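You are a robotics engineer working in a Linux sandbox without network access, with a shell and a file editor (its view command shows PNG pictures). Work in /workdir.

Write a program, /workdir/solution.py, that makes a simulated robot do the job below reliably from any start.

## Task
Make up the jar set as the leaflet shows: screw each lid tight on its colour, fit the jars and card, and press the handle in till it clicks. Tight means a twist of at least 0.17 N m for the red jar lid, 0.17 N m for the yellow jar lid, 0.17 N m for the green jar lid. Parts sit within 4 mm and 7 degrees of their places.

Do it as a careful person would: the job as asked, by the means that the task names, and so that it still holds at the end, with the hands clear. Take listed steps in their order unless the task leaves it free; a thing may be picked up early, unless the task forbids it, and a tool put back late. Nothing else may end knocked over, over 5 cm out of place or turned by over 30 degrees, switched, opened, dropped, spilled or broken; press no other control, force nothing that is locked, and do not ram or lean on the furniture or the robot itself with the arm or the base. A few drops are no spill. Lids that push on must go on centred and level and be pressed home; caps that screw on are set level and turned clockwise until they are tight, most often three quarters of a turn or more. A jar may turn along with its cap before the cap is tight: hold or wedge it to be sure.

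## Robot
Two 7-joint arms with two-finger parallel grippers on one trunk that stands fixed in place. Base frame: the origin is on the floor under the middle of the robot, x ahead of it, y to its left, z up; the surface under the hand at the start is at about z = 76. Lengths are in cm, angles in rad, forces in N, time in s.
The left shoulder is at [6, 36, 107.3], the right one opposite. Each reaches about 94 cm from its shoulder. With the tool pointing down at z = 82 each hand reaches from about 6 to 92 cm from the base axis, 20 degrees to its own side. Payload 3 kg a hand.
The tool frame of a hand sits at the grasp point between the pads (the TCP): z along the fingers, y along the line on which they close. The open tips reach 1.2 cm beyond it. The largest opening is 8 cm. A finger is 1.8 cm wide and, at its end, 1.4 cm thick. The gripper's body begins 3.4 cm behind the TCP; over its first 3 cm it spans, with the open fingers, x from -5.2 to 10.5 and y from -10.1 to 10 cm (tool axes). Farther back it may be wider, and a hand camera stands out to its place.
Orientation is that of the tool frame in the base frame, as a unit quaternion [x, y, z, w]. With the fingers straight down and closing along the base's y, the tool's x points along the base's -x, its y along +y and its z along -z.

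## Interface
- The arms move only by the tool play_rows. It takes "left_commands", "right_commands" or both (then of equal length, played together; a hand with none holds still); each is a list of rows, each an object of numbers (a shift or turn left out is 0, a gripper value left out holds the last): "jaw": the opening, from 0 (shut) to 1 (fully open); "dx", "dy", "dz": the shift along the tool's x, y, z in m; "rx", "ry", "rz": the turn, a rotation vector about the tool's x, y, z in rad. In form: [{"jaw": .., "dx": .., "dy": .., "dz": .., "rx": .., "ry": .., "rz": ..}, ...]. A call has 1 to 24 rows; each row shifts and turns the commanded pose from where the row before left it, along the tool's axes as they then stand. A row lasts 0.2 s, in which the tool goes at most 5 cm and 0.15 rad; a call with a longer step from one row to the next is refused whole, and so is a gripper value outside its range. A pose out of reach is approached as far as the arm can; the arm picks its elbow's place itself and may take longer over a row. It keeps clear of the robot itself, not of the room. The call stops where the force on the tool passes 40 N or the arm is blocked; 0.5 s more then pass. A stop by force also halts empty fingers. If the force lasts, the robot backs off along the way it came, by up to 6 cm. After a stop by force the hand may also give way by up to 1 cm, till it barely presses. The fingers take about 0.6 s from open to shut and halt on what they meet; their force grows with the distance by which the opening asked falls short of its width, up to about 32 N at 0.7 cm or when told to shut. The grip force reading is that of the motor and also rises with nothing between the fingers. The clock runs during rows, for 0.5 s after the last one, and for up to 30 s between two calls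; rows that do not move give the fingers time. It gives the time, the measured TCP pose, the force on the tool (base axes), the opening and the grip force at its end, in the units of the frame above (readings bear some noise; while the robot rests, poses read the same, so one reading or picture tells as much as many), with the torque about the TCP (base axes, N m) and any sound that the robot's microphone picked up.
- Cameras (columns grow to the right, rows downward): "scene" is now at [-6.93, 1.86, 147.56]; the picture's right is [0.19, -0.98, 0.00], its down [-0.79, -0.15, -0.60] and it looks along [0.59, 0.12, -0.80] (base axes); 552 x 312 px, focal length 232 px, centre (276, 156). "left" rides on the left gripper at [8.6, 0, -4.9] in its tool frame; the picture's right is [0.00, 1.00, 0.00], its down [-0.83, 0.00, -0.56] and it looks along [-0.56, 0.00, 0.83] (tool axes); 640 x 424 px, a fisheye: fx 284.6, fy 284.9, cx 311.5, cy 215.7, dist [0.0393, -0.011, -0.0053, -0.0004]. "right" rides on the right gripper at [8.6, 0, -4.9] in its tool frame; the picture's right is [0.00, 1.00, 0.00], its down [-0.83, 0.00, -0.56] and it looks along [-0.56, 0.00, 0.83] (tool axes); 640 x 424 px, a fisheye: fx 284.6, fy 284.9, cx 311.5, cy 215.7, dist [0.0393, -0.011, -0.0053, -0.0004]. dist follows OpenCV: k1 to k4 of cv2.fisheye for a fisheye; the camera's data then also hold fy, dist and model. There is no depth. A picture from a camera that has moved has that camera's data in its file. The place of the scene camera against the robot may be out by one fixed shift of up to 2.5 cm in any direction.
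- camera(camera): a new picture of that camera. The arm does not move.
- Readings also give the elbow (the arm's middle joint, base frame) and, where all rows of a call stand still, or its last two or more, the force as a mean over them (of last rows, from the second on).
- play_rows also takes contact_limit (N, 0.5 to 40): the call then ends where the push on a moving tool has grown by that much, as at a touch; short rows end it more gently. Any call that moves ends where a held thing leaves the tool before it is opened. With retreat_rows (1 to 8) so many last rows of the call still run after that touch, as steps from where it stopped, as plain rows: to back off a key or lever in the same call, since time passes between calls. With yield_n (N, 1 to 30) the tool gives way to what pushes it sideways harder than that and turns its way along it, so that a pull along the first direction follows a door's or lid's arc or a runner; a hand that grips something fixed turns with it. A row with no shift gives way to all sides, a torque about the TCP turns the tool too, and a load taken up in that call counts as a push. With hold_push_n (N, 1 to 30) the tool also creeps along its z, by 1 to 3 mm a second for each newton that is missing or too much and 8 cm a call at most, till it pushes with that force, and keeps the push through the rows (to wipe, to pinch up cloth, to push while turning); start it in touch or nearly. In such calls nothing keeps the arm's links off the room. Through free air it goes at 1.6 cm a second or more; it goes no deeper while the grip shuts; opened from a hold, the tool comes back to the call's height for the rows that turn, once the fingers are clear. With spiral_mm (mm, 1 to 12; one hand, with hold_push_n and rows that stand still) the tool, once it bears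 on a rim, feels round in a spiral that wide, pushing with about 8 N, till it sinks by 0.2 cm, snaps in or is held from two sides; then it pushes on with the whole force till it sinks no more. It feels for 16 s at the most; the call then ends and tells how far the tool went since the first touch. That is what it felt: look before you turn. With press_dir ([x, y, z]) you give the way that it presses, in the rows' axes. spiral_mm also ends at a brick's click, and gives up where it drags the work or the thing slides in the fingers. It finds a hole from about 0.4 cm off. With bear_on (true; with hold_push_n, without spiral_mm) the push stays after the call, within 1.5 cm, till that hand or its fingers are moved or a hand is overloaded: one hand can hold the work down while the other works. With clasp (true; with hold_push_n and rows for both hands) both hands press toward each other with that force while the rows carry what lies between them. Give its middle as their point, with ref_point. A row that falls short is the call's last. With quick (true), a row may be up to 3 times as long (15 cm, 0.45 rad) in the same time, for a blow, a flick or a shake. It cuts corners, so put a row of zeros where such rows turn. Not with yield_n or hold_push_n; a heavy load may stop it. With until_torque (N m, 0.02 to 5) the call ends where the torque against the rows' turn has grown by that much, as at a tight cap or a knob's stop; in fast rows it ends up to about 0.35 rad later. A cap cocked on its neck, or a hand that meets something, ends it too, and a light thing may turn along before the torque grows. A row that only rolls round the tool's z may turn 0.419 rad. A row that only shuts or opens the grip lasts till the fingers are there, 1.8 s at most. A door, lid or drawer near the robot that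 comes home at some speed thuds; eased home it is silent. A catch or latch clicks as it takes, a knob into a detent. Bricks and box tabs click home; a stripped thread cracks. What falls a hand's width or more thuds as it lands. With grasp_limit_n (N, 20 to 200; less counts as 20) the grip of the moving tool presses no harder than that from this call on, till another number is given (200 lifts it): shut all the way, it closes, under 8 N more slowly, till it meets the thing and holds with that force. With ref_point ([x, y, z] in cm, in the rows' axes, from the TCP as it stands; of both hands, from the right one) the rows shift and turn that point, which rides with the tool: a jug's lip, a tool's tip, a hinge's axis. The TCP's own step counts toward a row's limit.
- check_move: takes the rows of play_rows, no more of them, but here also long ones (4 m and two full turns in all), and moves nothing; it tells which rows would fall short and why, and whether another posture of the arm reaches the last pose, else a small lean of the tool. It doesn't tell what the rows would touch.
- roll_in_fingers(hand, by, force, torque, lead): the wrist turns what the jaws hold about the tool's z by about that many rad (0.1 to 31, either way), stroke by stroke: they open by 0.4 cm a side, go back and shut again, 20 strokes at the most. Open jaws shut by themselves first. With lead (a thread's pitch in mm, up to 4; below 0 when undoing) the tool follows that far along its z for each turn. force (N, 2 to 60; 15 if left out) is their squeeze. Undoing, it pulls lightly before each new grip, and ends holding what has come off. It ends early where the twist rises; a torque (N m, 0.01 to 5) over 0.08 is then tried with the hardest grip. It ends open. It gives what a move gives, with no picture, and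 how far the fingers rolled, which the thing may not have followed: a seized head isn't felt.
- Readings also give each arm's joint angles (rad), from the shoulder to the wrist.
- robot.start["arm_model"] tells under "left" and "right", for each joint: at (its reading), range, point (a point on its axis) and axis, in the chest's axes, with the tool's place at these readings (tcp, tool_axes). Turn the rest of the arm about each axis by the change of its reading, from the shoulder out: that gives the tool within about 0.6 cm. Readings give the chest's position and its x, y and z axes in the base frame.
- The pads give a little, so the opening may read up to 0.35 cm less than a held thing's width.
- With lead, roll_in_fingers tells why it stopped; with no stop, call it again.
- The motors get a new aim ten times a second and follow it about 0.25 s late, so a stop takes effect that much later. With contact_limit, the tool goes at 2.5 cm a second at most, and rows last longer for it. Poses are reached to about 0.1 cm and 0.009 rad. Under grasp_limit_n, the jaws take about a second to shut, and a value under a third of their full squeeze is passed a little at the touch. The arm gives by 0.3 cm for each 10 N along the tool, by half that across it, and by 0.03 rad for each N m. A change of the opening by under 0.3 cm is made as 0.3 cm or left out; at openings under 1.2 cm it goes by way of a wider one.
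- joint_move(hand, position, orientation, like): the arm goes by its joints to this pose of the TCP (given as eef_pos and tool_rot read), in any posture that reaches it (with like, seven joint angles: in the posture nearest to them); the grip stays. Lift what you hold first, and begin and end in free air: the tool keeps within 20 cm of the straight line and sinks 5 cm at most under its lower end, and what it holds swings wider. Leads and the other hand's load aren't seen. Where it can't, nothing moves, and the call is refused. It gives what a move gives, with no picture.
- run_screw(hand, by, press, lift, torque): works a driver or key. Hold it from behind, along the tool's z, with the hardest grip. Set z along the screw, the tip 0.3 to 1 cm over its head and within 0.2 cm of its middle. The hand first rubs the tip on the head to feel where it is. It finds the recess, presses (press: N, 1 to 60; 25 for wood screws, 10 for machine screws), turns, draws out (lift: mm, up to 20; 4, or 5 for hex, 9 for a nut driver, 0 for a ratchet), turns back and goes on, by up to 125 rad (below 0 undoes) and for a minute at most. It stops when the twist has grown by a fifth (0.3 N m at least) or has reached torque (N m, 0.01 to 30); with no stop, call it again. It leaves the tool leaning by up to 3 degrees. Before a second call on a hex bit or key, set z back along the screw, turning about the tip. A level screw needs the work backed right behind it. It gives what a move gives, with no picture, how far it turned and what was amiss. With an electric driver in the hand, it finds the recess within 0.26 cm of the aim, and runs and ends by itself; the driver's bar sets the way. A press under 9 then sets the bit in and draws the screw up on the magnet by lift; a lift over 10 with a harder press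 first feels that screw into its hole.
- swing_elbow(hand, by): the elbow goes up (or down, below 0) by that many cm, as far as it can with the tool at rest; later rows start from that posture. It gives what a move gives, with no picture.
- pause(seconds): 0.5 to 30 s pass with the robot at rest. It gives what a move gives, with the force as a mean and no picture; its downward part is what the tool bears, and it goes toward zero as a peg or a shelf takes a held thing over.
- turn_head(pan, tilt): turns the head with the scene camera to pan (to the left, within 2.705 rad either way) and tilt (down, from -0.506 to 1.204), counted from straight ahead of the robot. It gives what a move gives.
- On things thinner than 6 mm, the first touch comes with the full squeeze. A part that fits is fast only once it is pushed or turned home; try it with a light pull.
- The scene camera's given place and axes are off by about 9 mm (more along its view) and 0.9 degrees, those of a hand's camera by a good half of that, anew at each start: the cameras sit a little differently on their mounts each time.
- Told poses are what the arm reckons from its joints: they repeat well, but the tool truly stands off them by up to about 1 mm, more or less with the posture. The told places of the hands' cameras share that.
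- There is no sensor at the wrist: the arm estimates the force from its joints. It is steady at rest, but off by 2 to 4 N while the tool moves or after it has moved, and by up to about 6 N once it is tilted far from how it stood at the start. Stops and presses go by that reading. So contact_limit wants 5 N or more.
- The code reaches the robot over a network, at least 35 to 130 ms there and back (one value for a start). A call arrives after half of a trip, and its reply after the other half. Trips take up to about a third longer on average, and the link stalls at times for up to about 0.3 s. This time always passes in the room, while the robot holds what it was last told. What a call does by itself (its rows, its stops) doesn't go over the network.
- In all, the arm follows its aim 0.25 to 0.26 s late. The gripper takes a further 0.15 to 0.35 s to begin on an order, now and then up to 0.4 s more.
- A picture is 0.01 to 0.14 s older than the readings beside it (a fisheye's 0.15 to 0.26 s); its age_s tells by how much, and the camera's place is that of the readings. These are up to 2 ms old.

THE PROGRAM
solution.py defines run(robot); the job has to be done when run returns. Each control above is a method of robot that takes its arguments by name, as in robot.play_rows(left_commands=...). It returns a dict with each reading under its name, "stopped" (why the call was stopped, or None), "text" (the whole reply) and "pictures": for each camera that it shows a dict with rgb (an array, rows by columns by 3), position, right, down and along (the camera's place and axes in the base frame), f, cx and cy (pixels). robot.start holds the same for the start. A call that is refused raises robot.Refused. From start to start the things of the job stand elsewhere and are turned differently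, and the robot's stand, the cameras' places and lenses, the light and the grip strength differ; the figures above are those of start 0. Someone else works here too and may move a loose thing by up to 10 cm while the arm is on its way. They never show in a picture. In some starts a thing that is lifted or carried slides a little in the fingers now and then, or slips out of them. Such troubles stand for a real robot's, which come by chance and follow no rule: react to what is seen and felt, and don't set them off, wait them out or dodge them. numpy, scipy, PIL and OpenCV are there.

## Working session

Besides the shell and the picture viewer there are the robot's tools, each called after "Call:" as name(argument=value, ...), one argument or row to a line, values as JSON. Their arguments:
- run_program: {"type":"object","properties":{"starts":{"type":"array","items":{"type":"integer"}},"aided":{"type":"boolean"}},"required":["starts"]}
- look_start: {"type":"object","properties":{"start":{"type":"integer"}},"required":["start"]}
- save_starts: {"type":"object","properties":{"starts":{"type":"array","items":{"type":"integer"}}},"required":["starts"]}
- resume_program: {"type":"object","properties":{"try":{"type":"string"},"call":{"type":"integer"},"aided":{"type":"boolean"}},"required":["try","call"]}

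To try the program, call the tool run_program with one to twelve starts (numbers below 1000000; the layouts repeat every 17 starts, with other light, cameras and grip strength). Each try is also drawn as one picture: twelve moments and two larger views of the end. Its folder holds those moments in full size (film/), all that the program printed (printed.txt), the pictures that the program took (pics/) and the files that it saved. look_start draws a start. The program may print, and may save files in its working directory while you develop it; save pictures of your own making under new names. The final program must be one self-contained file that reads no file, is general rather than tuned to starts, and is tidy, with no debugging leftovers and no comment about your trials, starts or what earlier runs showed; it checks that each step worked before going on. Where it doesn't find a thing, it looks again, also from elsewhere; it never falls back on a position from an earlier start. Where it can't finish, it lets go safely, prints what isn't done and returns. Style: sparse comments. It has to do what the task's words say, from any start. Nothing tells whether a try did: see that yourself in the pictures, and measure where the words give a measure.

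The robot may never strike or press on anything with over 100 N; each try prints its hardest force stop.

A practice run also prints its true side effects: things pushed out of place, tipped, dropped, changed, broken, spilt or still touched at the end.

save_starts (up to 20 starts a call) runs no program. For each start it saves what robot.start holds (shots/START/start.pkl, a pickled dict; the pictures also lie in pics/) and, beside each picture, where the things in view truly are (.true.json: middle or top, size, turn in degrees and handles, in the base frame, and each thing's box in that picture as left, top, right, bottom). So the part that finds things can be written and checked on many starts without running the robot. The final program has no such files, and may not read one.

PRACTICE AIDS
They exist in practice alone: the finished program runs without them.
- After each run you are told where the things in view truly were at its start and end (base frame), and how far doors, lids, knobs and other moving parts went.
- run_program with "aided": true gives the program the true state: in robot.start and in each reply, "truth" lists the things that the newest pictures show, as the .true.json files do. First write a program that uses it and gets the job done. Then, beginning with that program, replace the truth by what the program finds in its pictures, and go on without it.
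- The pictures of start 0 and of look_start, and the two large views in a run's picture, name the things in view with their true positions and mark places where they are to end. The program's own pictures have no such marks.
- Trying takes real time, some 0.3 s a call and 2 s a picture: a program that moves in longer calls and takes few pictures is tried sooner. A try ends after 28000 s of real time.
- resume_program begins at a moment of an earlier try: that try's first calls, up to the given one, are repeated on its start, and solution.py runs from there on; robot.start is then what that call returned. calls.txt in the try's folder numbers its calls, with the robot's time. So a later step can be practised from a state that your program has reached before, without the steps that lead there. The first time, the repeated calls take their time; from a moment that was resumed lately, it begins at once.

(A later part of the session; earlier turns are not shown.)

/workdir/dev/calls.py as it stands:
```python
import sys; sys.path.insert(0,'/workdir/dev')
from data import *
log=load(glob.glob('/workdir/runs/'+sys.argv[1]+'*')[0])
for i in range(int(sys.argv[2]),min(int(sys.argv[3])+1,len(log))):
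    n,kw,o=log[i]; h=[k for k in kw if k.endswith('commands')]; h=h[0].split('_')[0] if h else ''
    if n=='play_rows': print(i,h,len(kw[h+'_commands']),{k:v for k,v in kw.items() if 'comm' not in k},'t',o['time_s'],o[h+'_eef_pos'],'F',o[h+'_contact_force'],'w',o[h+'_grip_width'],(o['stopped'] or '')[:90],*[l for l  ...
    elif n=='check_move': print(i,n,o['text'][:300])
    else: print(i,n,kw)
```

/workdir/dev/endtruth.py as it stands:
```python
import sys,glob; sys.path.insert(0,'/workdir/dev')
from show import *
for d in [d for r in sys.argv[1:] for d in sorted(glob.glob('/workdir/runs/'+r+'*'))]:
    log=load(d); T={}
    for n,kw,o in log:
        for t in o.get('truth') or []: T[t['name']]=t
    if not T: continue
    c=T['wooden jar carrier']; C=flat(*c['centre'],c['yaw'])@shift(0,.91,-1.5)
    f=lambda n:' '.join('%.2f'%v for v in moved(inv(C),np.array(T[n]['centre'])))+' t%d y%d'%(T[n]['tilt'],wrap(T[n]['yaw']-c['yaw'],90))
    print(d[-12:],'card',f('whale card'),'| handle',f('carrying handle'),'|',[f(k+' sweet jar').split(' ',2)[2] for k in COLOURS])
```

```bash
cd /workdir && python dev/brief.py 031 | cut -c1-210; python dev/endtruth.py 031 | cut -c1-260
```

```text
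== 031_start108
   [32] red jar L 0.9 g0 0.03
   [54] yellow jar L 0.8 g0 -0.17
   [76] green jar L 0.9 g0 0.02
   [98] red lid L 1.0 g0 -0.06 tight@461 F12 max-early 0.25 [0.39 0.33 0.45 0.43 0.48 0.43 0.64]
   [194] yellow lid L 0.8 g0 -0.03 tight@463 F11 max-early 0.23 [0.01 0.16 0.14 0.30 0.41 0.74 0.91]
   [294] green lid R 2.3 g0 -0.07 tight@455 F11 max-early 0.35 [0.23 0.43 0.52 0.58 0.65 0.60 0.51]
   [391] card L 1.3 g0 0.54
   [422] handle L 1.4 g0 0.16 <pressed 15 0.02 heard: snap>
== 031_start113
   [32] red jar L 1.2 g0 0.01
   [54] yellow jar L 1.1 g0 0.47
   [76] green jar L 1.0 g0 -0.01
   [98] red lid L 0.8 g0 0.03 tight@464 F9 max-early 0.49 [0.20 0.44 0.47 0.52 0.61 0.82 0.86]
   [195] yellow lid L 0.9 g0 -0.06 tight@462 F11 max-early 0.45 [0.40 0.50 0.52 0.56 0.63 0.75 0.91] <drag -0.0 left [-3. 0.] 0>
   [304] green lid L 3.6 g0 0.07 tight@471 F10 max-early 0.39 [0.32 0.37 0.73 0.56 0.49 0.63 0.76]
   [405] card L 3.6 g8 0.57
   [441] handle R 2.9 g1 0.13 <pressed 15 0.13> <pressed 25 0.00 heard: snap>
== 031_start114
   [32] red jar L 1.1 g0 -0.14
   [54] yellow jar L 1.0 g0 -0.01
   [76] green jar L 1.0 g0 0.46
   [98] red lid L 0.7 g0 0.09 tight@468 F13 max-early 0.19 [-0.05 0.21 0.19 0.17 0.71 0.48 0.61]
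   [198] yellow lid L 0.8 g0 -0.06 tight@461 F10 max-early 0.08 [0.06 0.11 0.11 0.32 0.35 0.37 0.49]
   [297] green lid L 1.1 g0 -0.12 tight@466 F9 max-early 0.18 [0.10 0.25 0.21 0.34 0.43 0.56 0.50]
   [403] card R 1.1 g12 0.58
   [434] handle R 0.9 g0 -0.04 <pressed 15 -0.16 heard: snap>
== 031_start119
   [32] red jar L 1.1 g0 0.03
   [54] yellow jar L 0.9 g0 0.00
   [76] green jar L 0.9 g0 0.04
   [98] red lid L 0.9 g0 0.06 tight@466 F12 max-early 0.23 [0.10 0.24 0.17 0.29 0.49 0.75 0.92]
   [197] yellow lid L 0.8 g0 0.15 tight@463 F11 max-early 0.36 [0.29 0.39 0.44 0.32 0.50 0.50 0.57]
   [294] green lid L 0.9 g0 0.12 tight@461 F11 max-early 0.35 [0.28 0.33 0.40 0.32 0.42 0.72 0.65]
   [392] card L 0.8 g0 1.10 1.80 1.76 1.72 1.76 1.74 1.76 1.76 0.53 !![448] card: it does not go into its slot!!
   [453] card L 0.7 g0 0.47
   [486] handle R 0.9 g0 1.60 1.64 1.74 1.92 0.13 <pressed 15 0.12> <pressed 25 -0.01 heard: snap>
== 031_start122
   [32] red jar L 1.0 g0 0.00
   [54] yellow jar L 0.6 g0 !![61] yellow jar: it slipped from the fingers!! <refound yellow jar (-0.11 -0.11 0.05 0.3 0.0)>
   [76] yellow jar L 0.6 g0 0.05
   [98] green jar L 0.5 g18 -0.02
   [120] red lid L 1.3 g0 0.03 tight@474 F10 max-early 0.12 [0.24 0.24 0.22 0.21 0.36 0.67 0.69]
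   [224] yellow lid L 0.7 g0 !![230] yellow lid: the fingers closed to 0.0 cm!! <refound yellow lid (-0.09 -0.11 0.00 0.0 0.0)>
   [244] yellow lid L 0.6 g0 0.10 tight@461 F13 max-early 0.13 [0.10 0.19 0.36 0.34 0.31 0.45 1.08]
   [348] green lid L 0.6 g0 -0.09 tight@455 F12 max-early 0.18 [0.17 0.25 0.33 0.40 0.42 0.44 0.46]
   [442] card L 4.0 g0 0.52
   [478] handle L 1.0 g0 0.14 <pressed 15 0.00 heard: snap>
== 031_start124
   [32] red jar L 1.8 g5
   [50] red jar L 0.8 g0 0.00
   [72] yellow jar L 1.3 g0 0.00
   [94] green jar L 1.4 g0 -0.08
   [116] red lid L 1.1 g0 -0.09 tight@461 F12 max-early 0.15 [0.22 0.14 0.28 0.28 0.40 0.68 0.74]
   [212] yellow lid L 1.3 g0 -0.08 tight@468 F10 max-early 0.16 [-0.06 0.12 0.17 0.39 0.49 0.38 0.54]
   [312] green lid L 1.3 g0 !![319] green lid: it slipped from the fingers!! <refound green lid (-0.02 -0.07 0.00 0.0 0.0)>
   [341] green lid L 1.8 g0 -0.08 tight@460 F11 max-early 0.20 [0.23 0.37 0.32 0.17 0.36 0.49 0.65] <drag 0.0 left [-3. -4.] 0>
   [453] card R 2.0 g2 0.57
   [484] handle R 3.1 g1 0.13 <pressed 15 -0.00 heard: snap>
031_start108 card -0.12 -4.48 3.10 t0 y0 | handle -0.06 0.01 7.20 t0 y0 | ['4.40 t0 y-2', '4.40 t0 y-2', '4.40 t0 y-1']
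031_start113 card -0.05 -4.60 3.10 t4 y0 | handle 0.00 0.03 7.20 t0 y1 | ['4.40 t0 y-1', '4.40 t0 y0', '4.40 t0 y-2']
031_start114 card -0.09 -4.52 3.10 t4 y0 | handle -0.03 0.11 7.20 t0 y0 | ['4.40 t0 y-3', '4.40 t0 y-2', '4.40 t0 y-2']
031_start119 card -0.06 -4.42 3.10 t0 y0 | handle 0.03 0.09 7.20 t0 y0 | ['4.40 t0 y-1', '4.40 t0 y-1', '4.40 t0 y-1']
031_start122 card -0.15 -4.58 3.10 t4 y0 | handle -0.05 0.07 7.20 t0 y0 | ['4.40 t0 y-3', '4.40 t0 y-3', '4.40 t0 y-2']
031_start124 card -0.10 -4.60 3.10 t4 y0 | handle 0.02 0.01 7.20 t0 y0 | ['4.40 t0 y-3', '4.40 t0 y0', '4.40 t0 y-2']
```

```bash
cd /workdir && grep -v 'screw\|refit' runs/031_start119/debug.txt | sed -n '/^\[39[0-9]/,$p' | cut -c1-140 | head -50; python dev/calls.py 031_start119 409 424 | cut -c1-150
```

```text
[391]    confirm carrier was (-0.11 0.13 -0.00 0.3 0.0) fit (0.03 0.08 -0.00 -0.0 0.0) sh 0.89 n 108 lk 0.66
[391]    confirm green lid was (-0.05 0.01 0.05 0.0 0.0) fit (-0.01 -0.00 0.07 0.0 0.0) sh 0.92 n 22 lk 0.84
[392]    way card left 0.8 grip 0 twist -2 -14
[398]    confirm card was (0.01 0.09 -0.00 0.4 0.0) fit (-0.07 0.02 -0.00 -0.1 0.0) sh 0.72 n 50 lk 0.80
[404]    confirm carrier was (0.03 0.08 -0.00 -0.0 0.0) fit (0.06 0.10 -0.00 0.1 0.0) sh 0.90 n 175 lk 0.78
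[407]    confirm carrier was (0.06 0.10 -0.00 0.1 0.0) fit (0.06 0.02 -0.00 0.1 0.0) sh 0.66 n 82 lk 0.63
[407]    confirm carrier was (0.06 0.10 -0.00 0.1 0.0) fit (0.07 0.08 -0.00 0.2 0.0) sh 0.77 n 234 lk 0.72
[410]    short 1.10 (0, 0) 
[414]    short 1.80 (0.27, 0) 
[418]    short 1.76 (-0.27, 0) 
[422]    short 1.72 (0, 0.15) 
[426]    short 1.76 (0, -0.15) 
[430]    confirm block was (0.12 -0.09 0.05 0.2 0.0) fit (-0.01 -0.13 0.05 -0.1 0.0) sh 0.91 n 20 lk 0.95
[433]    short 1.74 (0, 0) 
[437]    short 1.76 (0, 0.15) 
[441]    short 1.76 (0, -0.15) 
[445]    short 0.53 (0.2, 0) 
[448] card: it does not go into its slot
[453]    way card left 0.7 grip 0 twist -3 -14
[459]    confirm card was (-0.01 0.17 -0.00 -0.1 0.0) fit (0.01 0.00 -0.00 -0.2 0.0) sh 0.72 n 48 lk 0.81
[465]    confirm carrier was (0.57 0.18 -0.00 0.2 0.0) fit (0.12 0.10 -0.00 0.2 0.0) sh 0.88 n 170 lk 0.77
[468]    confirm carrier was (0.12 0.10 -0.00 0.2 0.0) fit (0.10 0.01 -0.00 0.4 0.0) sh 0.66 n 83 lk 0.63
[468]    confirm carrier was (0.12 0.10 -0.00 0.2 0.0) fit (0.12 0.07 -0.00 0.3 0.0) sh 0.79 n 239 lk 0.72
[471]    short 0.47 (0, 0) 
[477]    confirm carrier was (0.12 0.07 -0.00 0.3 0.0) fit (0.09 0.08 -0.00 0.2 0.0) sh 0.86 n 154 lk 0.77
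[477]    confirm card was (0.07 0.11 -0.00 0.2 0.0) fit (0.06 0.02 0.03 0.1 0.2) sh 0.88 n 30 lk 0.83
[477]    confirm card was (0.07 0.11 0.60 0.2 0.0) fit (-0.19 0.24 0.48 0.6 0.2) sh 0.84 n 31 lk 0.81
[477]    confirm card was (0.11 0.59 0.55 0.2 12.0) fit (-0.16 0.19 0.41 -0.5 1.9) sh 0.94 n 33 lk 0.81
[477]    confirm card was (0.04 -0.37 0.55 0.2 12.0) fit (-0.25 0.35 0.63 1.3 2.2) sh 0.89 n 33 lk 0.81
[485]    confirm carrier was (0.09 0.08 -0.00 0.2 0.0) fit (0.12 0.18 -0.00 0.4 0.0) sh 0.64 n 239 lk 0.69
[486]    way handle right 0.9 grip 0 twist -59 -1
[492]    confirm handle was (-0.07 0.12 0.00 0.2 0.0) fit (0.05 0.06 0.00 0.2 0.0) sh 0.84 n 125 lk 0.77
[499]    confirm carrier was (0.12 0.18 -0.00 0.4 0.0) fit (0.17 0.16 -0.00 0.2 0.0) sh 0.78 n 89 lk 0.59
[499]    load handle was (-0.05 0.04 0.01 0.3 0.1) fit (-0.05 0.01 -0.08 0.3 0.2) sh 1.00 n 20 lk 0.00
[502]    load handle was (0.03 0.09 -0.03 0.3 0.1) fit (0.03 0.09 -0.10 0.3 0.2) sh 1.00 n 20 lk 0.00
[502]    confirm carrier was (0.17 0.16 -0.00 0.2 0.0) fit (0.04 0.10 -0.00 0.1 0.0) sh 0.92 n 34 lk 0.42
[502]    confirm carrier was (0.17 0.16 -0.00 0.2 0.0) fit (0.21 0.15 -0.00 0.2 0.0) sh 0.56 n 124 lk 0.60
[505]    short 1.60 (0, 0) 
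[506]    load handle was (0.10 0.07 -0.00 0.3 0.0) fit (0.10 0.07 -0.06 0.3 0.0) sh 1.00 n 20 lk 0.00
[510]    short 1.64 (0, 0.15) 
[511]    load handle was (0.11 0.07 0.04 -0.1 0.0) fit (0.11 0.03 -0.05 -0.1 0.4) sh 1.00 n 20 lk 0.00
[515]    short 1.74 (0, -0.15) 
[516]    load handle was (0.08 0.14 0.04 0.4 0.2) fit (0.08 0.12 -0.01 0.4 0.2) sh 1.00 n 20 lk 0.00
[520]    short 1.92 (0.2, 0) 
[521]    load handle was (0.10 0.11 0.02 0.0 0.1) fit (0.10 0.05 -0.08 0.0 0.5) sh 0.95 n 19 lk 0.00
[525]    short 0.13 (-0.2, 0) 
[526]    pressed 15 0.12 
[527]    pressed 25 -0.01 heard: snap
[533]    confirm carrier was (0.21 0.15 -0.00 0.2 0.0) fit (0.22 0.18 -0.00 0.2 0.0) sh 0.66 n 114 lk 0.65
[533]    confirm handle was (0.02 0.17 -0.00 0.0 0.1) fit (0.12 0.04 -0.00 0.3 0.1) sh 0.72 n 61 lk 0.80
409 pause {'seconds': 0.5}
410 left 15 {'contact_limit': 7} t 578.4 [49.05, 8.12, 83.45] F [-0.5, 0.3, 2.5] w 0.13 stopped in row 7 (left hand): the force on the tool changed by
411 left 2 {} t 579.3 [48.83, 8.2, 84.37] F [0.1, 0.7, -5.2] w 0.16 
412 left 1 {} t 580.2 [48.86, 8.09, 84.42] F [-0.7, 1.3, -4.0] w 0.16 
413 pause {'seconds': 0.5}
414 left 15 {'contact_limit': 7} t 582.8 [48.98, 8.03, 84.15] F [-1.3, 1.6, 1.0] w 0.13 stopped in row 4 (left hand): the force on the tool changed by
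415 left 1 {} t 583.6 [48.77, 8.09, 84.64] F [0.5, 0.6, 0.6] w 0.13 
416 left 1 {} t 584.4 [48.84, 8.58, 84.5] F [0.2, -1.4, 0.5] w 0.13 
417 pause {'seconds': 0.5}
418 left 16 {'contact_limit': 7} t 586.9 [48.92, 8.61, 84.09] F [-0.1, -0.3, 0.6] w 0.13 stopped in row 4 (left hand): the force on the tool changed b
419 left 1 {} t 587.7 [48.85, 8.57, 84.58] F [-0.5, 0.1, 0.1] w 0.13 
420 left 1 {} t 588.5 [49.06, 8.16, 84.58] F [-1.0, 1.1, 0.4] w 0.13 
421 pause {'seconds': 0.5}
422 left 16 {'contact_limit': 7} t 591.1 [49.17, 8.24, 84.1] F [-1.3, -0.4, 2.1] w 0.13 stopped in row 5 (left hand): the force on the tool changed by
423 left 1 {} t 591.9 [48.95, 8.25, 84.63] F [-0.7, -0.5, 0.1] w 0.13 
424 left 1 {} t 592.7 [48.67, 8.21, 84.5] F [0.4, -1.3, 0.6] w 0.13 
```

Call:
run_program(
  starts=[205,206,208,211,212,213,214,217,218,219,220,209],
  aided=true,
)

```text
start 205: the program ran to its end; ended at 679 s after 486 calls; force stops 0; side effects: none; picture: runs/032_start205/film.png
truly, at the start (base frame, cm): wooden jar carrier middle [67.8, 21.8, 78.4], turned -178.0 degrees; red sweet jar middle [80.7, 44.9, 80.5], turned 110.0 degrees; yellow sweet jar middle [72.0, 4.4, 80.5], turned 155.0 degrees; green sweet jar middle [82.1, 34.8, 80.5], turned -31.0 degrees; whale card middle [80.0, -10.0, 79.7], turned -90.0 degrees; red jar lid middle [55.1, -13.2, 77.5], turned 148.0 degrees; yellow jar lid middle [58.2, -1.1, 77.7], turned -179.0 degrees; green jar lid middle [54.5, 10.2, 77.4], turned -57.0 degrees; carrying handle middle [71.5, -21.5, 83.8], turned 0.0 degrees; handle holder middle [71.5, -21.5, 77.9], turned 0.0 degrees; beige work board middle [70.5, 11.0, 76.4], turned -90.0 degrees; slotted block middle [80.0, -10.0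, 77.7], turned -90.0 degrees
truly, at the end (base frame, cm): wooden jar carrier middle [66.9, 9.4, 78.4], turned -140.0 degrees; red sweet jar middle [72.5, 13.0, 81.3], turned 130.0 degrees; yellow sweet jar middle [67.5, 8.7, 81.3], turned -135.0 degrees; green sweet jar middle [62.5, 4.5, 81.3], turned 37.0 degrees; whale card middle [64.5, 12.2, 80.0], turned -140.0 degrees; red jar lid middle [72.5, 13.0, 84.5], turned 168.0 degrees; yellow jar lid middle [67.5, 8.7, 84.5], turned 154.0 degrees; green jar lid middle [62.5, 4.5, 84.5], turned -79.0 degrees; carrying handle middle [67.5, 8.7, 84.1], turned 40.0 degrees
truly, parts that move: upper blank right front tab turns from 90 (shut) to 0 (open) degrees: -0 at the start, -0 to -0 on the way, -0 at the end; upper blank right wall turns from 90 (shut) to 0 (open) degrees: 0 at the start, 0 to 0 on the way, 0 at the end; upper blank front wall turns from 90 (shut) to 0 (open) degrees: 0 at the start, 0 to 0 on the way, 0 at the end; lower blank right front tab turns from 90 (shut) to 0 (open) degrees: -0 at the start, -0 to -0 on the way, -0 at the end
[35] red jar: the red jar is not where it was seen

start 206: the program ran to its end; ended at 226 s after 127 calls; force stops 0; side effects: none; picture: runs/032_start206/film.png
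truly, at the start (base frame, cm): wooden jar carrier middle [68.7, 9.3, 78.4], turned -90.0 degrees; red sweet jar middle [66.9, 33.0, 80.5], turned -155.0 degrees; yellow sweet jar middle [52.9, 27.6, 80.5], turned -63.0 degrees; green sweet jar middle [76.5, 33.8, 80.5], turned -63.0 degrees; whale card middle [75.1, -11.8, 79.7], turned -90.0 degrees; red jar lid middle [57.1, 3.5, 77.7], turned -50.0 degrees; yellow jar lid middle [49.4, 2.7, 77.3], turned -6.0 degrees; green jar lid middle [50.3, -14.9, 77.5], turned -86.0 degrees; carrying handle middle [66.6, -23.2, 83.8], turned 0.0 degrees; handle holder middle [66.6, -23.2, 77.9], turned 0.0 degrees; beige work board middle [65.6, 9.3, 76.4], turned -90.0 degrees; slotted block middle [75.1, -11.8, 77.7], turned -90.0 degrees; gift with a red bow middle [91.0, 40.7, 85.9], turned -89.0 degrees; leaflet middle [91.8, 4.8, 89.3], turned -89.0 degrees; maroon gift middle [91.1, 40.9, 79.2], turned -91.0 degrees
truly, at the end (base frame, cm): wooden jar carrier middle [68.7, 9.4, 78.4], turned -90.0 degrees; red sweet jar middle [69.7, 16.1, 81.3], turned -180.0 degrees; yellow sweet jar middle [69.7, 9.4, 81.3], turned -91.0 degrees; green sweet jar middle [69.6, 2.3, 81.6], turned 179.0 degrees; whale card middle [75.1, -11.8, 79.7], turned -90.0 degrees; red jar lid middle [57.1, 3.5, 77.7], turned -50.0 degrees; yellow jar lid middle [49.4, 2.7, 77.3], turned -6.0 degrees; green jar lid middle [50.3, -14.9, 77.5], turned -86.0 degrees; carrying handle middle [66.6, -23.2, 83.8], turned 0.0 degrees
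[89] green jar: it slipped from the fingers
[109] green jar: the green jar is not where it was seen
[125] green jar: no way to take the green jar to its place
[125] green jar: no way to take the green jar to its place
[125] green jar: no way to take the green jar to its place
[125] green jar: no way to take the green jar to its place
[125] green jar: no way to take the green jar to its place
[125] green jar: no way to take the green jar to its place
[125] green jar: no way to take the green jar to its place
[125] green jar: no way to take the green jar to its place
[125] green jar: no way to take the green jar to its place
[125] green jar: no way to take the green jar to its place
[125] Not done: the green jar and what follows it.

start 208: the program ran to its end; ended at 626 s after 453 calls; force stops 0; side effects: none; picture: runs/032_start208/film.png
truly, at the start (base frame, cm): wooden jar carrier middle [68.1, 15.6, 78.4], turned -89.0 degrees; red sweet jar middle [64.4, 45.6, 80.5], turned 16.0 degrees; yellow sweet jar middle [52.0, 9.7, 80.5], turned 101.0 degrees; green sweet jar middle [53.6, 25.9, 80.5], turned 74.0 degrees; whale card middle [74.9, -5.2, 79.7], turned -89.0 degrees; red jar lid middle [53.4, -9.0, 77.7], turned 98.0 degrees; yellow jar lid middle [68.5, -1.9, 77.7], turned 13.0 degrees; green jar lid middle [59.2, -1.4, 77.7], turned -71.0 degrees; carrying handle middle [66.6, -16.9, 83.8], turned 1.0 degrees; handle holder middle [66.6, -16.9, 77.9], turned 1.0 degrees; slotted block middle [74.9, -5.2, 77.7], turned -89.0 degrees; beige work board middle [65.0, 15.6, 76.4], turned -89.0 degrees
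truly, at the end (base frame, cm): wooden jar carrier middle [68.3, 15.6, 78.4], turned -91.0 degrees; red sweet jar middle [69.3, 22.2, 81.3], turned -3.0 degrees; yellow sweet jar middle [69.2, 15.6, 81.3], turned 87.0 degrees; green sweet jar middle [69.2, 9.0, 81.3], turned 87.0 degrees; whale card middle [64.6, 15.6, 80.0], turned -91.0 degrees; red jar lid middle [69.3, 22.2, 84.5], turned 35.0 degrees; yellow jar lid middle [69.2, 15.6, 84.5], turned -81.0 degrees; green jar lid middle [69.2, 9.0, 84.5], turned -140.0 degrees; carrying handle middle [69.2, 15.6, 84.1], turned 89.0 degrees
truly, parts that move: upper blank right front tab turns from 90 (shut) to 0 (open) degrees: -0 at the start, -0 to -0 on the way, -0 at the end

start 211: the program ran to its end; ended at 711 s after 482 calls; force stops 0; side effects: none; picture: runs/032_start211/film.png
truly, at the start (base frame, cm): wooden jar carrier middle [56.2, 13.9, 78.4], turned 90.0 degrees; red sweet jar middle [52.8, 40.8, 80.5], turned -45.0 degrees; yellow sweet jar middle [38.6, 22.8, 80.1], turned -117.0 degrees; green sweet jar middle [43.2, 35.3, 80.5], turned -37.0 degrees; whale card middle [65.0, -15.0, 79.7], turned -90.0 degrees; red jar lid middle [55.6, -15.0, 77.7], turned 26.0 degrees; yellow jar lid middle [41.7, 12.3, 77.7], turned 132.0 degrees; green jar lid middle [47.2, -1.4, 77.7], turned -167.0 degrees; carrying handle middle [56.5, -26.5, 83.8], turned 0.0 degrees; slotted block middle [65.0, -15.0, 77.7], turned -90.0 degrees; handle holder middle [56.5, -26.5, 77.9], turned 0.0 degrees; beige work board middle [55.5, 6.0, 76.4], turned -90.0 degrees; leaflet middle [82.1, 2.8, 89.3], turned -92.0 degrees; gift with a red bow middle [81.0, 35.7, 85.9],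 turned -89.0 degrees; gift tag middle [97.0, -28.0, 76.0], turned -99.0 degrees; gift tag middle [98.0, -16.0, 76.0], turned -84.0 degrees
truly, at the end (base frame, cm): wooden jar carrier middle [55.5, 13.3, 78.4], turned 55.0 degrees; red sweet jar middle [51.0, 8.4, 81.3], turned -127.0 degrees; yellow sweet jar middle [54.7, 13.8, 81.3], turned -131.0 degrees; green sweet jar middle [58.6, 19.2, 81.3], turned -128.0 degrees; whale card middle [58.4, 11.3, 80.0], turned 55.0 degrees; red jar lid middle [51.0, 8.4, 84.5], turned -13.0 degrees; yellow jar lid middle [54.7, 13.8, 84.5], turned 8.0 degrees; green jar lid middle [58.6, 19.2, 84.5], turned 119.0 degrees; carrying handle middle [54.7, 13.8, 84.1], turned 54.0 degrees; handle holder middle [56.6, -26.4, 77.9], turned 0.0 degrees
truly, parts that move: upper blank right front tab turns from 90 (shut) to 0 (open) degrees: -0 at the start, -0 to -0 on the way, -0 at the end; lower blank right front tab turns from 90 (shut) to 0 (open) degrees: -0 at the start, -0 to -0 on the way, -0 at the end

start 212: the program ran to its end; ended at 1143 s after 756 calls; force stops 0; side effects: none; picture: runs/032_start212/film.png
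truly, at the start (base frame, cm): wooden jar carrier middle [73.0, 4.7, 78.4], turned -90.0 degrees; red sweet jar middle [69.9, 37.7, 80.5], turned 18.0 degrees; yellow sweet jar middle [75.5, 25.5, 80.5], turned 175.0 degrees; green sweet jar middle [63.5, 16.7, 80.5], turned -85.0 degrees; whale card middle [79.4, -16.3, 79.7], turned -90.0 degrees; red jar lid middle [56.7, -19.9, 77.7], turned 1.0 degrees; yellow jar lid middle [56.3, 4.3, 77.7], turned 113.0 degrees; green jar lid middle [62.5, -7.5, 77.7], turned 91.0 degrees; carrying handle middle [70.9, -27.8, 83.8], turned 0.0 degrees; handle holder middle [70.9, -27.8, 77.9], turned 0.0 degrees; slotted block middle [79.4, -16.3, 77.7], turned -90.0 degrees; beige work board middle [69.9, 4.7, 76.4], turned -90.0 degrees
truly, at the end (base frame, cm): wooden jar carrier middle [73.3, 5.1, 78.4], turned -93.0 degrees; red sweet jar middle [74.7, 11.7, 81.3], turned -6.0 degrees; yellow sweet jar middle [74.3, 5.1, 81.3], turned 85.0 degrees; green sweet jar middle [73.9, -1.5, 81.3], turned 175.0 degrees; whale card middle [69.9, 5.3, 80.0], turned -93.0 degrees; red jar lid middle [74.7, 11.7, 84.5], turned -68.0 degrees; yellow jar lid middle [74.3, 5.1, 84.5], turned 28.0 degrees; green jar lid middle [73.9, -1.5, 84.5], turned 56.0 degrees; carrying handle middle [71.1, -27.9, 83.8], turned 0.0 degrees
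truly, parts that move: upper blank right front tab turns from 90 (shut) to 0 (open) degrees: -0 at the start, -0 to -0 on the way, -0 at the end
[39] red jar: it slipped from the fingers
[83] yellow jar: it slipped from the fingers
[491] handle: it slipped from the fingers
[535] handle: the carrier is not in sight
[548] handle: the carrier is not in sight
[587] handle: the carrier is not in sight
[600] handle: the carrier is not in sight
[613] handle: the carrier is not in sight
[652] handle: the carrier is not in sight
[665] handle: the carrier is not in sight
[678] handle: the carrier is not in sight
[717] handle: the carrier is not in sight
[730] handle: the carrier is not in sight
[743] handle: the carrier is not in sight
[752] Not done: the handle and what follows it.

start 213: the program ran to its end; ended at 810 s after 537 calls; force stops 0; side effects: none; picture: runs/032_start213/film.png
truly, at the start (base frame, cm): wooden jar carrier middle [73.4, 6.2, 78.4], turned -91.0 degrees; red sweet jar middle [59.0, 13.0, 80.5], turned 8.0 degrees; yellow sweet jar middle [59.0, 39.2, 80.5], turned -65.0 degrees; green sweet jar middle [82.0, 39.1, 80.5], turned -157.0 degrees; whale card middle [79.6, -14.9, 79.7], turned -91.0 degrees; red jar lid middle [54.6, -1.6, 77.4], turned 18.0 degrees; yellow jar lid middle [64.6, -1.4, 77.7], turned 97.0 degrees; green jar lid middle [60.9, -12.9, 77.7], turned -125.0 degrees; carrying handle middle [71.0, -26.3, 83.8], turned -1.0 degrees; handle holder middle [71.0, -26.3, 77.9], turned -1.0 degrees; slotted block middle [79.6, -14.9, 77.7], turned -91.0 degrees; beige work board middle [70.3, 6.2, 76.4], turned -91.0 degrees; leaflet middle [96.7, -1.4, 89.3], turned -89.0 degrees
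truly, at the end (base frame, cm): wooden jar carrier middle [74.0, 6.1, 78.4], turned -104.0 degrees; red sweet jar middle [76.5, 12.4, 81.3], turned -15.0 degrees; yellow sweet jar middle [74.9, 5.9, 81.3], turned -105.0 degrees; green sweet jar middle [73.3, -0.5, 81.3], turned 74.0 degrees; whale card middle [70.6, 7.1, 80.0], turned -104.0 degrees; red jar lid middle [76.5, 12.4, 84.5], turned -91.0 degrees; yellow jar lid middle [74.9, 5.9, 84.5], turned -98.0 degrees; green jar lid middle [73.3, -0.5, 84.5], turned 141.0 degrees; carrying handle middle [74.9, 5.9, 84.1], turned 76.0 degrees
truly, parts that move: upper blank right front tab turns from 90 (shut) to 0 (open) degrees: -0 at the start, -0 to -0 on the way, -0 at the end; upper blank right wall turns from 90 (shut) to 0 (open) degrees: 0 at the start, 0 to 0 on the way, 0 at the end; upper blank front wall turns from 90 (shut) to 0 (open) degrees: 0 at the start, 0 to 0 on the way, 0 at the end; lower blank right front tab turns from 90 (shut) to 0 (open) degrees: -0 at the start, -0 to -0 on the way, -0 at the end
[39] red jar: it slipped from the fingers
[57] red jar: the red jar is not where it was seen
[79] red jar: it slipped from the fingers
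[145] green jar: it slipped from the fingers

start 214: the program ran to its end; ended at 674 s after 465 calls; force stops 0; side effects: none; picture: runs/032_start214/film.png
truly, at the start (base frame, cm): wooden jar carrier middle [61.4, 6.4, 78.4], turned -180.0 degrees; red sweet jar middle [68.6, 28.7, 80.5], turned -157.0 degrees; yellow sweet jar middle [44.6, 28.6, 80.3], turned 143.0 degrees; green sweet jar middle [52.9, 47.2, 80.5], turned 164.0 degrees; whale card middle [70.0, -10.0, 79.7], turned -90.0 degrees; red jar lid middle [47.6, -5.9, 77.7], turned -39.0 degrees; yellow jar lid middle [43.9, 3.9, 77.3], turned 13.0 degrees; green jar lid middle [60.5, -12.5, 77.7], turned 35.0 degrees; carrying handle middle [61.5, -21.5, 83.8], turned 0.0 degrees; handle holder middle [61.5, -21.5, 77.9], turned 0.0 degrees; beige work board middle [60.5, 11.0, 76.4], turned -90.0 degrees; slotted block middle [70.0, -10.0, 77.7], turned -90.0 degrees; gift with a red bow middle [86.0, 40.7, 85.9], turned -89.0 degrees; leaflet middle [87.5, 6.0, 89.3], turned -90.0 degrees; maroon gift middle [86.1, 40.9, 79.2], turned -91.0 degrees
truly, at the end (base frame, cm): wooden jar carrier middle [61.8, 6.2, 78.4], turned 171.0 degrees; red sweet jar middle [68.2, 4.4, 81.3], turned 170.0 degrees; yellow sweet jar middle [61.7, 5.3, 81.3], turned 78.0 degrees; green sweet jar middle [55.1, 6.3, 81.3], turned 168.0 degrees; whale card middle [62.5, 9.8, 80.0], turned 171.0 degrees; red jar lid middle [68.2, 4.4, 84.5], turned -28.0 degrees; yellow jar lid middle [61.7, 5.3, 84.5], turned -63.0 degrees; green jar lid middle [55.1, 6.3, 84.5], turned 87.0 degrees; carrying handle middle [61.7, 5.3, 84.1], turned -9.0 degrees

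start 217: the program ran to its end; ended at 701 s after 482 calls; force stops 0; side effects: none; picture: runs/032_start217/film.png
truly, at the start (base frame, cm): wooden jar carrier middle [63.6, 6.0, 78.4], turned -90.0 degrees; red sweet jar middle [72.2, 22.8, 80.5], turned 105.0 degrees; yellow sweet jar middle [52.4, 4.4, 80.5], turned 157.0 degrees; green sweet jar middle [44.1, 25.7, 80.2], turned -77.0 degrees; whale card middle [70.0, -15.0, 79.7], turned -90.0 degrees; red jar lid middle [44.1, 0.0, 77.3], turned -133.0 degrees; yellow jar lid middle [47.5, 13.7, 77.7], turned 39.0 degrees; green jar lid middle [49.0, -8.1, 77.7], turned 7.0 degrees; carrying handle middle [61.5, -26.5, 83.8], turned 0.0 degrees; handle holder middle [61.5, -26.5, 77.9], turned 0.0 degrees; slotted block middle [70.0, -15.0, 77.7], turned -90.0 degrees; gift with a red bow middle [86.0, 35.7, 85.9], turned -89.0 degrees; maroon gift middle [86.1, 35.9, 79.2], turned -90.0 degrees; beige work board middle [60.5, 6.0, 76.4], turned -90.0 degrees
truly, at the end (base frame, cm): wooden jar carrier middle [63.5, 6.2, 78.4], turned -103.0 degrees; red sweet jar middle [65.9, 12.5, 81.3], turned 76.0 degrees; yellow sweet jar middle [64.5, 6.1, 81.3], turned 165.0 degrees; green sweet jar middle [63.0, -0.4, 81.3], turned -105.0 degrees; whale card middle [60.0, 7.2, 80.0], turned -103.0 degrees; red jar lid middle [65.9, 12.5, 84.5], turned 118.0 degrees; yellow jar lid middle [64.5, 6.1, 84.5], turned -58.0 degrees; green jar lid middle [63.0, -0.4, 84.5], turned -74.0 degrees; carrying handle middle [64.4, 6.0, 84.1], turned 77.0 degrees; handle holder middle [61.6, -26.5, 77.9], turned 0.0 degrees
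[58] yellow jar: the yellow jar is not where it was seen

start 218: the program ran to its end; ended at 715 s after 488 calls; force stops 0; side effects: none; picture: runs/032_start218/film.png
truly, at the start (base frame, cm): wooden jar carrier middle [45.7, 18.9, 78.4], turned 89.0 degrees; red sweet jar middle [63.9, 32.6, 80.5], turned 160.0 degrees; yellow sweet jar middle [66.6, 22.4, 80.5], turned 116.0 degrees; green sweet jar middle [67.8, 48.8, 80.5], turned -69.0 degrees; whale card middle [70.0, -5.0, 79.7], turned -90.0 degrees; red jar lid middle [59.6, 11.7, 77.7], turned 18.0 degrees; yellow jar lid middle [56.5, 4.2, 77.7], turned -80.0 degrees; green jar lid middle [53.0, -6.0, 77.7], turned -118.0 degrees; carrying handle middle [61.5, -16.5, 83.8], turned 0.0 degrees; handle holder middle [61.5, -16.5, 77.9], turned 0.0 degrees; slotted block middle [70.0, -5.0, 77.7], turned -90.0 degrees; beige work board middle [60.5, 16.0, 76.4], turned -90.0 degrees
truly, at the end (base frame, cm): wooden jar carrier middle [55.5, 38.7, 78.4], turned 84.0 degrees; red sweet jar middle [53.9, 32.3, 81.3], turned 172.0 degrees; yellow sweet jar middle [54.5, 38.9, 81.3], turned 82.0 degrees; green sweet jar middle [55.3, 45.4, 81.3], turned 171.0 degrees; whale card middle [59.1, 38.3, 80.0], turned 84.0 degrees; red jar lid middle [53.9, 32.3, 84.5], turned -48.0 degrees; yellow jar lid middle [54.5, 38.9, 84.5], turned -142.0 degrees; green jar lid middle [55.3, 45.4, 84.5], turned -161.0 degrees; carrying handle middle [54.5, 38.8, 84.1], turned 84.0 degrees
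truly, parts that move: upper blank right front tab turns from 90 (shut) to 0 (open) degrees: -0 at the start, -0 to -0 on the way, -0 at the end

start 219: the program ran to its end; ended at 718 s after 494 calls; force stops 0; side effects: none; picture: runs/032_start219/film.png
truly, at the start (base frame, cm): wooden jar carrier middle [60.8, 14.6, 78.4], turned 24.0 degrees; red sweet jar middle [47.0, 42.1, 80.5], turned -132.0 degrees; yellow sweet jar middle [55.6, 31.9, 80.5], turned 39.0 degrees; green sweet jar middle [65.9, 52.0, 80.5], turned -179.0 degrees; whale card middle [70.4, -4.8, 79.7], turned -90.0 degrees; red jar lid middle [53.4, -7.3, 77.7], turned -90.0 degrees; yellow jar lid middle [61.4, -3.8, 77.7], turned -90.0 degrees; green jar lid middle [45.1, -1.8, 77.4], turned 122.0 degrees; carrying handle middle [61.9, -16.3, 83.8], turned 0.0 degrees; handle holder middle [61.9, -16.3, 77.9], turned 0.0 degrees; slotted block middle [70.4, -4.8, 77.7], turned -90.0 degrees; beige work board middle [60.9, 16.2, 76.4], turned -90.0 degrees
truly, at the end (base frame, cm): wooden jar carrier middle [61.0, 14.5, 78.4], turned 22.0 degrees; red sweet jar middle [54.4, 12.9, 81.3], turned -160.0 degrees; yellow sweet jar middle [60.6, 15.3, 81.3], turned 19.0 degrees; green sweet jar middle [66.7, 17.8, 81.3], turned -160.0 degrees; whale card middle [62.2, 11.1, 80.0], turned 22.0 degrees; red jar lid middle [54.4, 12.9, 84.5], turned -134.0 degrees; yellow jar lid middle [60.6, 15.3, 84.5], turned -160.0 degrees; green jar lid middle [66.7, 17.8, 84.5], turned 81.0 degrees; carrying handle middle [60.6, 15.4, 84.1], turned 22.0 degrees
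truly, parts that move: upper blank right front tab turns from 90 (shut) to 0 (open) degrees: -0 at the start, -0 to -0 on the way, -0 at the end; lower blank right front tab turns from 90 (shut) to 0 (open) degrees: -0 at the start, -0 to -0 on the way, -0 at the end
[84] green jar: it slipped from the fingers
[128] red lid: it slipped from the fingers

start 220: the program ran to its end; ended at 679 s after 487 calls; force stops 0; side effects: none; picture: runs/032_start220/film.png
truly, at the start (base frame, cm): wooden jar carrier middle [66.9, 8.0, 78.4], turned -175.0 degrees; red sweet jar middle [55.2, 46.0, 80.5], turned -81.0 degrees; yellow sweet jar middle [74.1, 45.6, 80.5], turned 55.0 degrees; green sweet jar middle [66.6, 49.1, 80.5], turned -180.0 degrees; whale card middle [75.2, -8.7, 79.7], turned -90.0 degrees; red jar lid middle [49.4, 2.4, 77.3], turned 71.0 degrees; yellow jar lid middle [58.6, 18.1, 77.7], turned -123.0 degrees; green jar lid middle [54.1, -5.6, 77.7], turned -64.0 degrees; carrying handle middle [66.7, -20.2, 83.8], turned 0.0 degrees; handle holder middle [66.7, -20.2, 77.9], turned 0.0 degrees; slotted block middle [75.2, -8.7, 77.7], turned -90.0 degrees; beige work board middle [65.7, 12.3, 76.4], turned -90.0 degrees
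truly, at the end (base frame, cm): wooden jar carrier middle [64.1, 4.0, 78.4], turned -178.0 degrees; red sweet jar middle [70.7, 3.2, 81.3], turned -90.0 degrees; yellow sweet jar middle [64.1, 3.0, 81.3], turned 91.0 degrees; green sweet jar middle [57.5, 2.9, 81.3], turned -180.0 degrees; whale card middle [64.0, 7.6, 80.0], turned -178.0 degrees; red jar lid middle [70.7, 3.2, 84.5], turned 54.0 degrees; yellow jar lid middle [64.1, 3.0, 84.5], turned -131.0 degrees; green jar lid middle [57.5, 2.9, 84.5], turned -131.0 degrees; carrying handle middle [64.1, 3.0, 84.1], turned 2.0 degrees
truly, parts that move: upper blank right front tab turns from 90 (shut) to 0 (open) degrees: -0 at the start, -0 to -0 on the way, -0 at the end; lower blank right front tab turns from 90 (shut) to 0 (open) degrees: -0 at the start, -0 to -0 on the way, -0 at the end; upper blank front wall turns from 90 (shut) to 0 (open) degrees: 0 at the start, 0 to 0 on the way, 0 at the end
[35] red jar: the red jar is not where it was seen

start 209: the program ran to its end; ended at 679 s after 474 calls; force stops 0; side effects: none; picture: runs/032_start209/film.png
truly, at the start (base frame, cm): wooden jar carrier middle [69.9, 16.9, 78.4], turned -5.0 degrees; red sweet jar middle [60.9, 58.8, 78.5], turned -156.0 degrees; yellow sweet jar middle [62.8, 29.3, 80.5], turned 36.0 degrees; green sweet jar middle [76.9, 34.2, 80.5], turned -138.0 degrees; whale card middle [80.0, -5.0, 79.7], turned -90.0 degrees; red jar lid middle [60.0, 5.4, 77.7], turned 175.0 degrees; yellow jar lid middle [68.9, 0.0, 77.7], turned 36.0 degrees; green jar lid middle [54.5, -8.4, 77.4], turned 35.0 degrees; carrying handle middle [71.5, -16.5, 83.8], turned 0.0 degrees; handle holder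 middle [71.5, -16.5, 77.9], turned 0.0 degrees; slotted block middle [80.0, -5.0, 77.7], turned -90.0 degrees; beige work board middle [70.5, 16.0, 76.4], turned -90.0 degrees
truly, at the end (base frame, cm): wooden jar carrier middle [67.2, 13.2, 78.4], turned -12.0 degrees; red sweet jar middle [60.9, 15.6, 81.3], turned 76.0 degrees; yellow sweet jar middle [67.3, 14.1, 81.3], turned 79.0 degrees; green sweet jar middle [73.8, 12.7, 81.3], turned 166.0 degrees; whale card middle [66.4, 9.8, 80.0], turned -12.0 degrees; red jar lid middle [60.9, 15.6, 84.5], turned 92.0 degrees; yellow jar lid middle [67.3, 14.1, 84.5], turned -33.0 degrees; green jar lid middle [73.8, 12.7, 84.5], turned -24.0 degrees; carrying handle middle [67.4, 14.1, 84.1], turned -12.0 degrees
truly, parts that move: upper blank right front tab turns from 90 (shut) to 0 (open) degrees: -0 at the start, -0 to -0 on the way, -0 at the end
```

```bash
cd /workdir && grep -v 'screw\|refit\|  found' runs/032_start206/debug.txt | sed -n '/^\[8[0-9]/,$p' | uniq | cut -c1-140 | head -22; echo; grep -v 'screw\|refit\|  found' runs/032_start212/debug.txt | sed -n '/^\[47[0-9]/,$p' | uniq | cut -c1-140 | head -32; python dev/show.py 032_start206 3 0.9 103 109 125; cp tmp/a.png tmp/b.png;  python dev/show.py 032_start212 3 0.9 481 522 529 532 535 548; python - <<'E'
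import cv2,numpy as np
a=cv2.imread('/workdir/tmp/a.png');b=cv2.imread('/workdir/tmp/b.png'); cv2.imwrite('/workdir/tmp/a.png',np.vstack([b,a]))
E
```

```text
[85]    confirm carrier was (0.04 0.13 -0.00 -0.2 0.0) fit (0.04 -0.07 -0.00 0.0 0.0) sh 0.85 n 44 lk 0.59
[85]    load green jar was (0.03 0.03 -0.04 1.3 0.2) fit (0.03 -0.10 -0.07 -0.3 0.4) sh 1.00 n 12 lk 0.00
[88]    load green jar was (-0.02 -0.06 1.17 2.8 -0.8) fit (-0.02 -0.04 -0.05 -0.3 0.0) sh 0.92 n 11 lk 0.00
[88]    confirm carrier was (0.04 -0.07 -0.00 0.0 0.0) fit (0.04 -0.07 -0.00 0.0 0.0) sh 0.00 n 0 lk 0.32
[88]    confirm carrier was (0.04 -0.07 -0.00 0.0 0.0) fit (0.04 0.03 -0.00 -0.1 0.0) sh 0.85 n 28 lk 0.46
[89] green jar: it slipped from the fingers
[103]    confirm green jar was (0.04 0.58 -0.25 0.9 -61.0) fit (0.34 0.33 0.22 -2.5 -56.7) sh 0.62 n 16 lk 0.48
[103]    confirm green jar was (0.04 0.58 0.35 0.9 -61.0) fit (0.08 0.48 0.35 0.9 -60.8) sh 0.39 n 12 lk 0.45
[103]    refound green jar was (0.20 0.48 -1.80 -4.4 23.6)
[106]    way green jar right 1.1 grip 7 twist 25 33
[109]    confirm green jar was (0.20 0.48 -1.80 -4.4 23.6) fit (0.20 0.48 -1.80 -4.4 23.6) sh 0.00 n 0 lk 0.29
[109] green jar: the green jar is not where it was seen
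[125]    confirm green jar was (0.04 0.58 -0.25 0.9 -61.0) fit (0.15 0.15 -0.08 -0.9 -57.6) sh 0.56 n 10 lk 0.52
[125]    confirm green jar was (0.04 0.58 0.35 0.9 -61.0) fit (0.14 0.55 0.36 0.9 -60.8) sh 0.59 n 10 lk 0.47
[125]    refound green jar was (0.96 -0.66 -1.75 10.1 9.6)
[125] green jar: no way to take the green jar to its place
[125] Not done: the green jar and what follows it.

[474]    confirm carrier was (0.25 -0.01 -0.00 -0.4 0.0) fit (0.18 -0.01 -0.00 -0.2 0.0) sh 0.92 n 146 lk 0.75
[474]    confirm card was (0.06 -0.01 -0.00 -0.2 0.0) fit (0.05 -0.05 0.03 -0.0 0.1) sh 0.91 n 31 lk 0.81
[474]    confirm card was (0.06 -0.01 0.60 -0.2 0.0) fit (-0.33 -0.24 0.57 -1.3 1.8) sh 0.97 n 36 lk 0.79
[474]    confirm card was (0.09 0.46 0.55 -0.2 12.0) fit (-0.32 -0.24 0.56 -1.3 2.1) sh 0.97 n 36 lk 0.79
[474]    confirm card was (0.04 -0.49 0.55 -0.2 12.0) fit (-0.19 -0.14 0.40 0.1 0.7) sh 1.00 n 34 lk 0.79
[480]    confirm carrier was (0.18 -0.01 -0.00 -0.2 0.0) fit (0.15 -0.01 -0.00 -0.1 0.0) sh 0.69 n 246 lk 0.57
[481]    way handle right 3.7 grip 1 twist -52 13
[487]    confirm handle was (-0.17 -0.14 -0.00 0.1 0.0) fit (0.00 -0.04 -0.00 -0.0 0.0) sh 0.83 n 127 lk 0.78
[491] handle: it slipped from the fingers
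[505]    confirm handle was (0.30 -0.02 -0.00 0.0 0.0) fit (-0.02 -0.04 -0.00 -0.1 0.0) sh 0.64 n 199 lk 0.83
[505]    confirm handle was (3.66 32.84 0.30 86.9 0.0) fit (3.84 32.64 0.33 87.0 0.8) sh 0.42 n 75 lk 0.04
[505]    confirm handle was (3.66 32.84 0.90 86.9 0.0) fit (3.83 32.10 1.05 85.9 3.3) sh 0.37 n 74 lk 0.02
[505]    refound handle was (-0.02 -0.04 -0.00 -0.1 0.0)
[511]    confirm carrier was (0.15 -0.01 -0.00 -0.1 0.0) fit (0.12 -0.03 -0.00 -0.2 0.0) sh 0.77 n 274 lk 0.58
[512]    way handle right 3.7 grip 1 twist -53 13
[518]    confirm handle was (-0.02 -0.04 -0.00 -0.1 0.0) fit (0.04 -0.04 -0.00 0.1 0.0) sh 0.66 n 104 lk 0.78
[525]    confirm carrier was (0.12 -0.03 -0.00 -0.2 0.0) fit (1.61 -0.35 -0.00 16.9 0.0) sh 0.63 n 12 lk 0.04
[535] handle: the carrier is not in sight
[538]    confirm carrier was (0.12 -0.03 -0.00 -0.2 0.0) fit (0.28 0.40 -0.00 12.7 0.0) sh 0.50 n 5 lk 0.05
[548] handle: the carrier is not in sight
[551]    load handle was (0.06 -0.04 -0.07 -0.1 0.2) fit (0.07 -0.04 0.01 -0.1 0.4) sh 0.93 n 13 lk 0.00
[551]    confirm holder was (0.00 -0.02 0.05 0.0 0.0) fit (0.00 -0.02 0.05 0.0 0.0) sh 0.00 n 0 lk 0.00
[554]    short -0.00 (0, 0) 
[563]    confirm carrier was (0.12 -0.03 -0.00 -0.2 0.0) fit (0.13 -0.00 -0.00 -0.2 0.0) sh 0.76 n 273 lk 0.59
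[564]    way handle right 3.7 grip 1 twist -53 13
[570]    confirm handle was (-0.10 -0.02 -0.00 0.0 0.0) fit (-0.04 -0.01 -0.00 -0.1 0.0) sh 0.83 n 130 lk 0.77
[577]    confirm carrier was (0.13 -0.00 -0.00 -0.2 0.0) fit (2.20 0.57 -0.00 10.9 0.0) sh 0.64 n 14 lk 0.13
[587] handle: the carrier is not in sight
[590]    confirm carrier was (0.13 -0.00 -0.00 -0.2 0.0) fit (1.89 -0.21 -0.00 15.4 0.0) sh 0.60 n 18 lk 0.08
[600] handle: the carrier is not in sight
[603]    confirm carrier was (0.13 -0.00 -0.00 -0.2 0.0) fit (1.48 -0.43 -0.00 4.5 0.0) sh 0.53 n 9 lk 0.04
[613] handle: the carrier is not in sight
```

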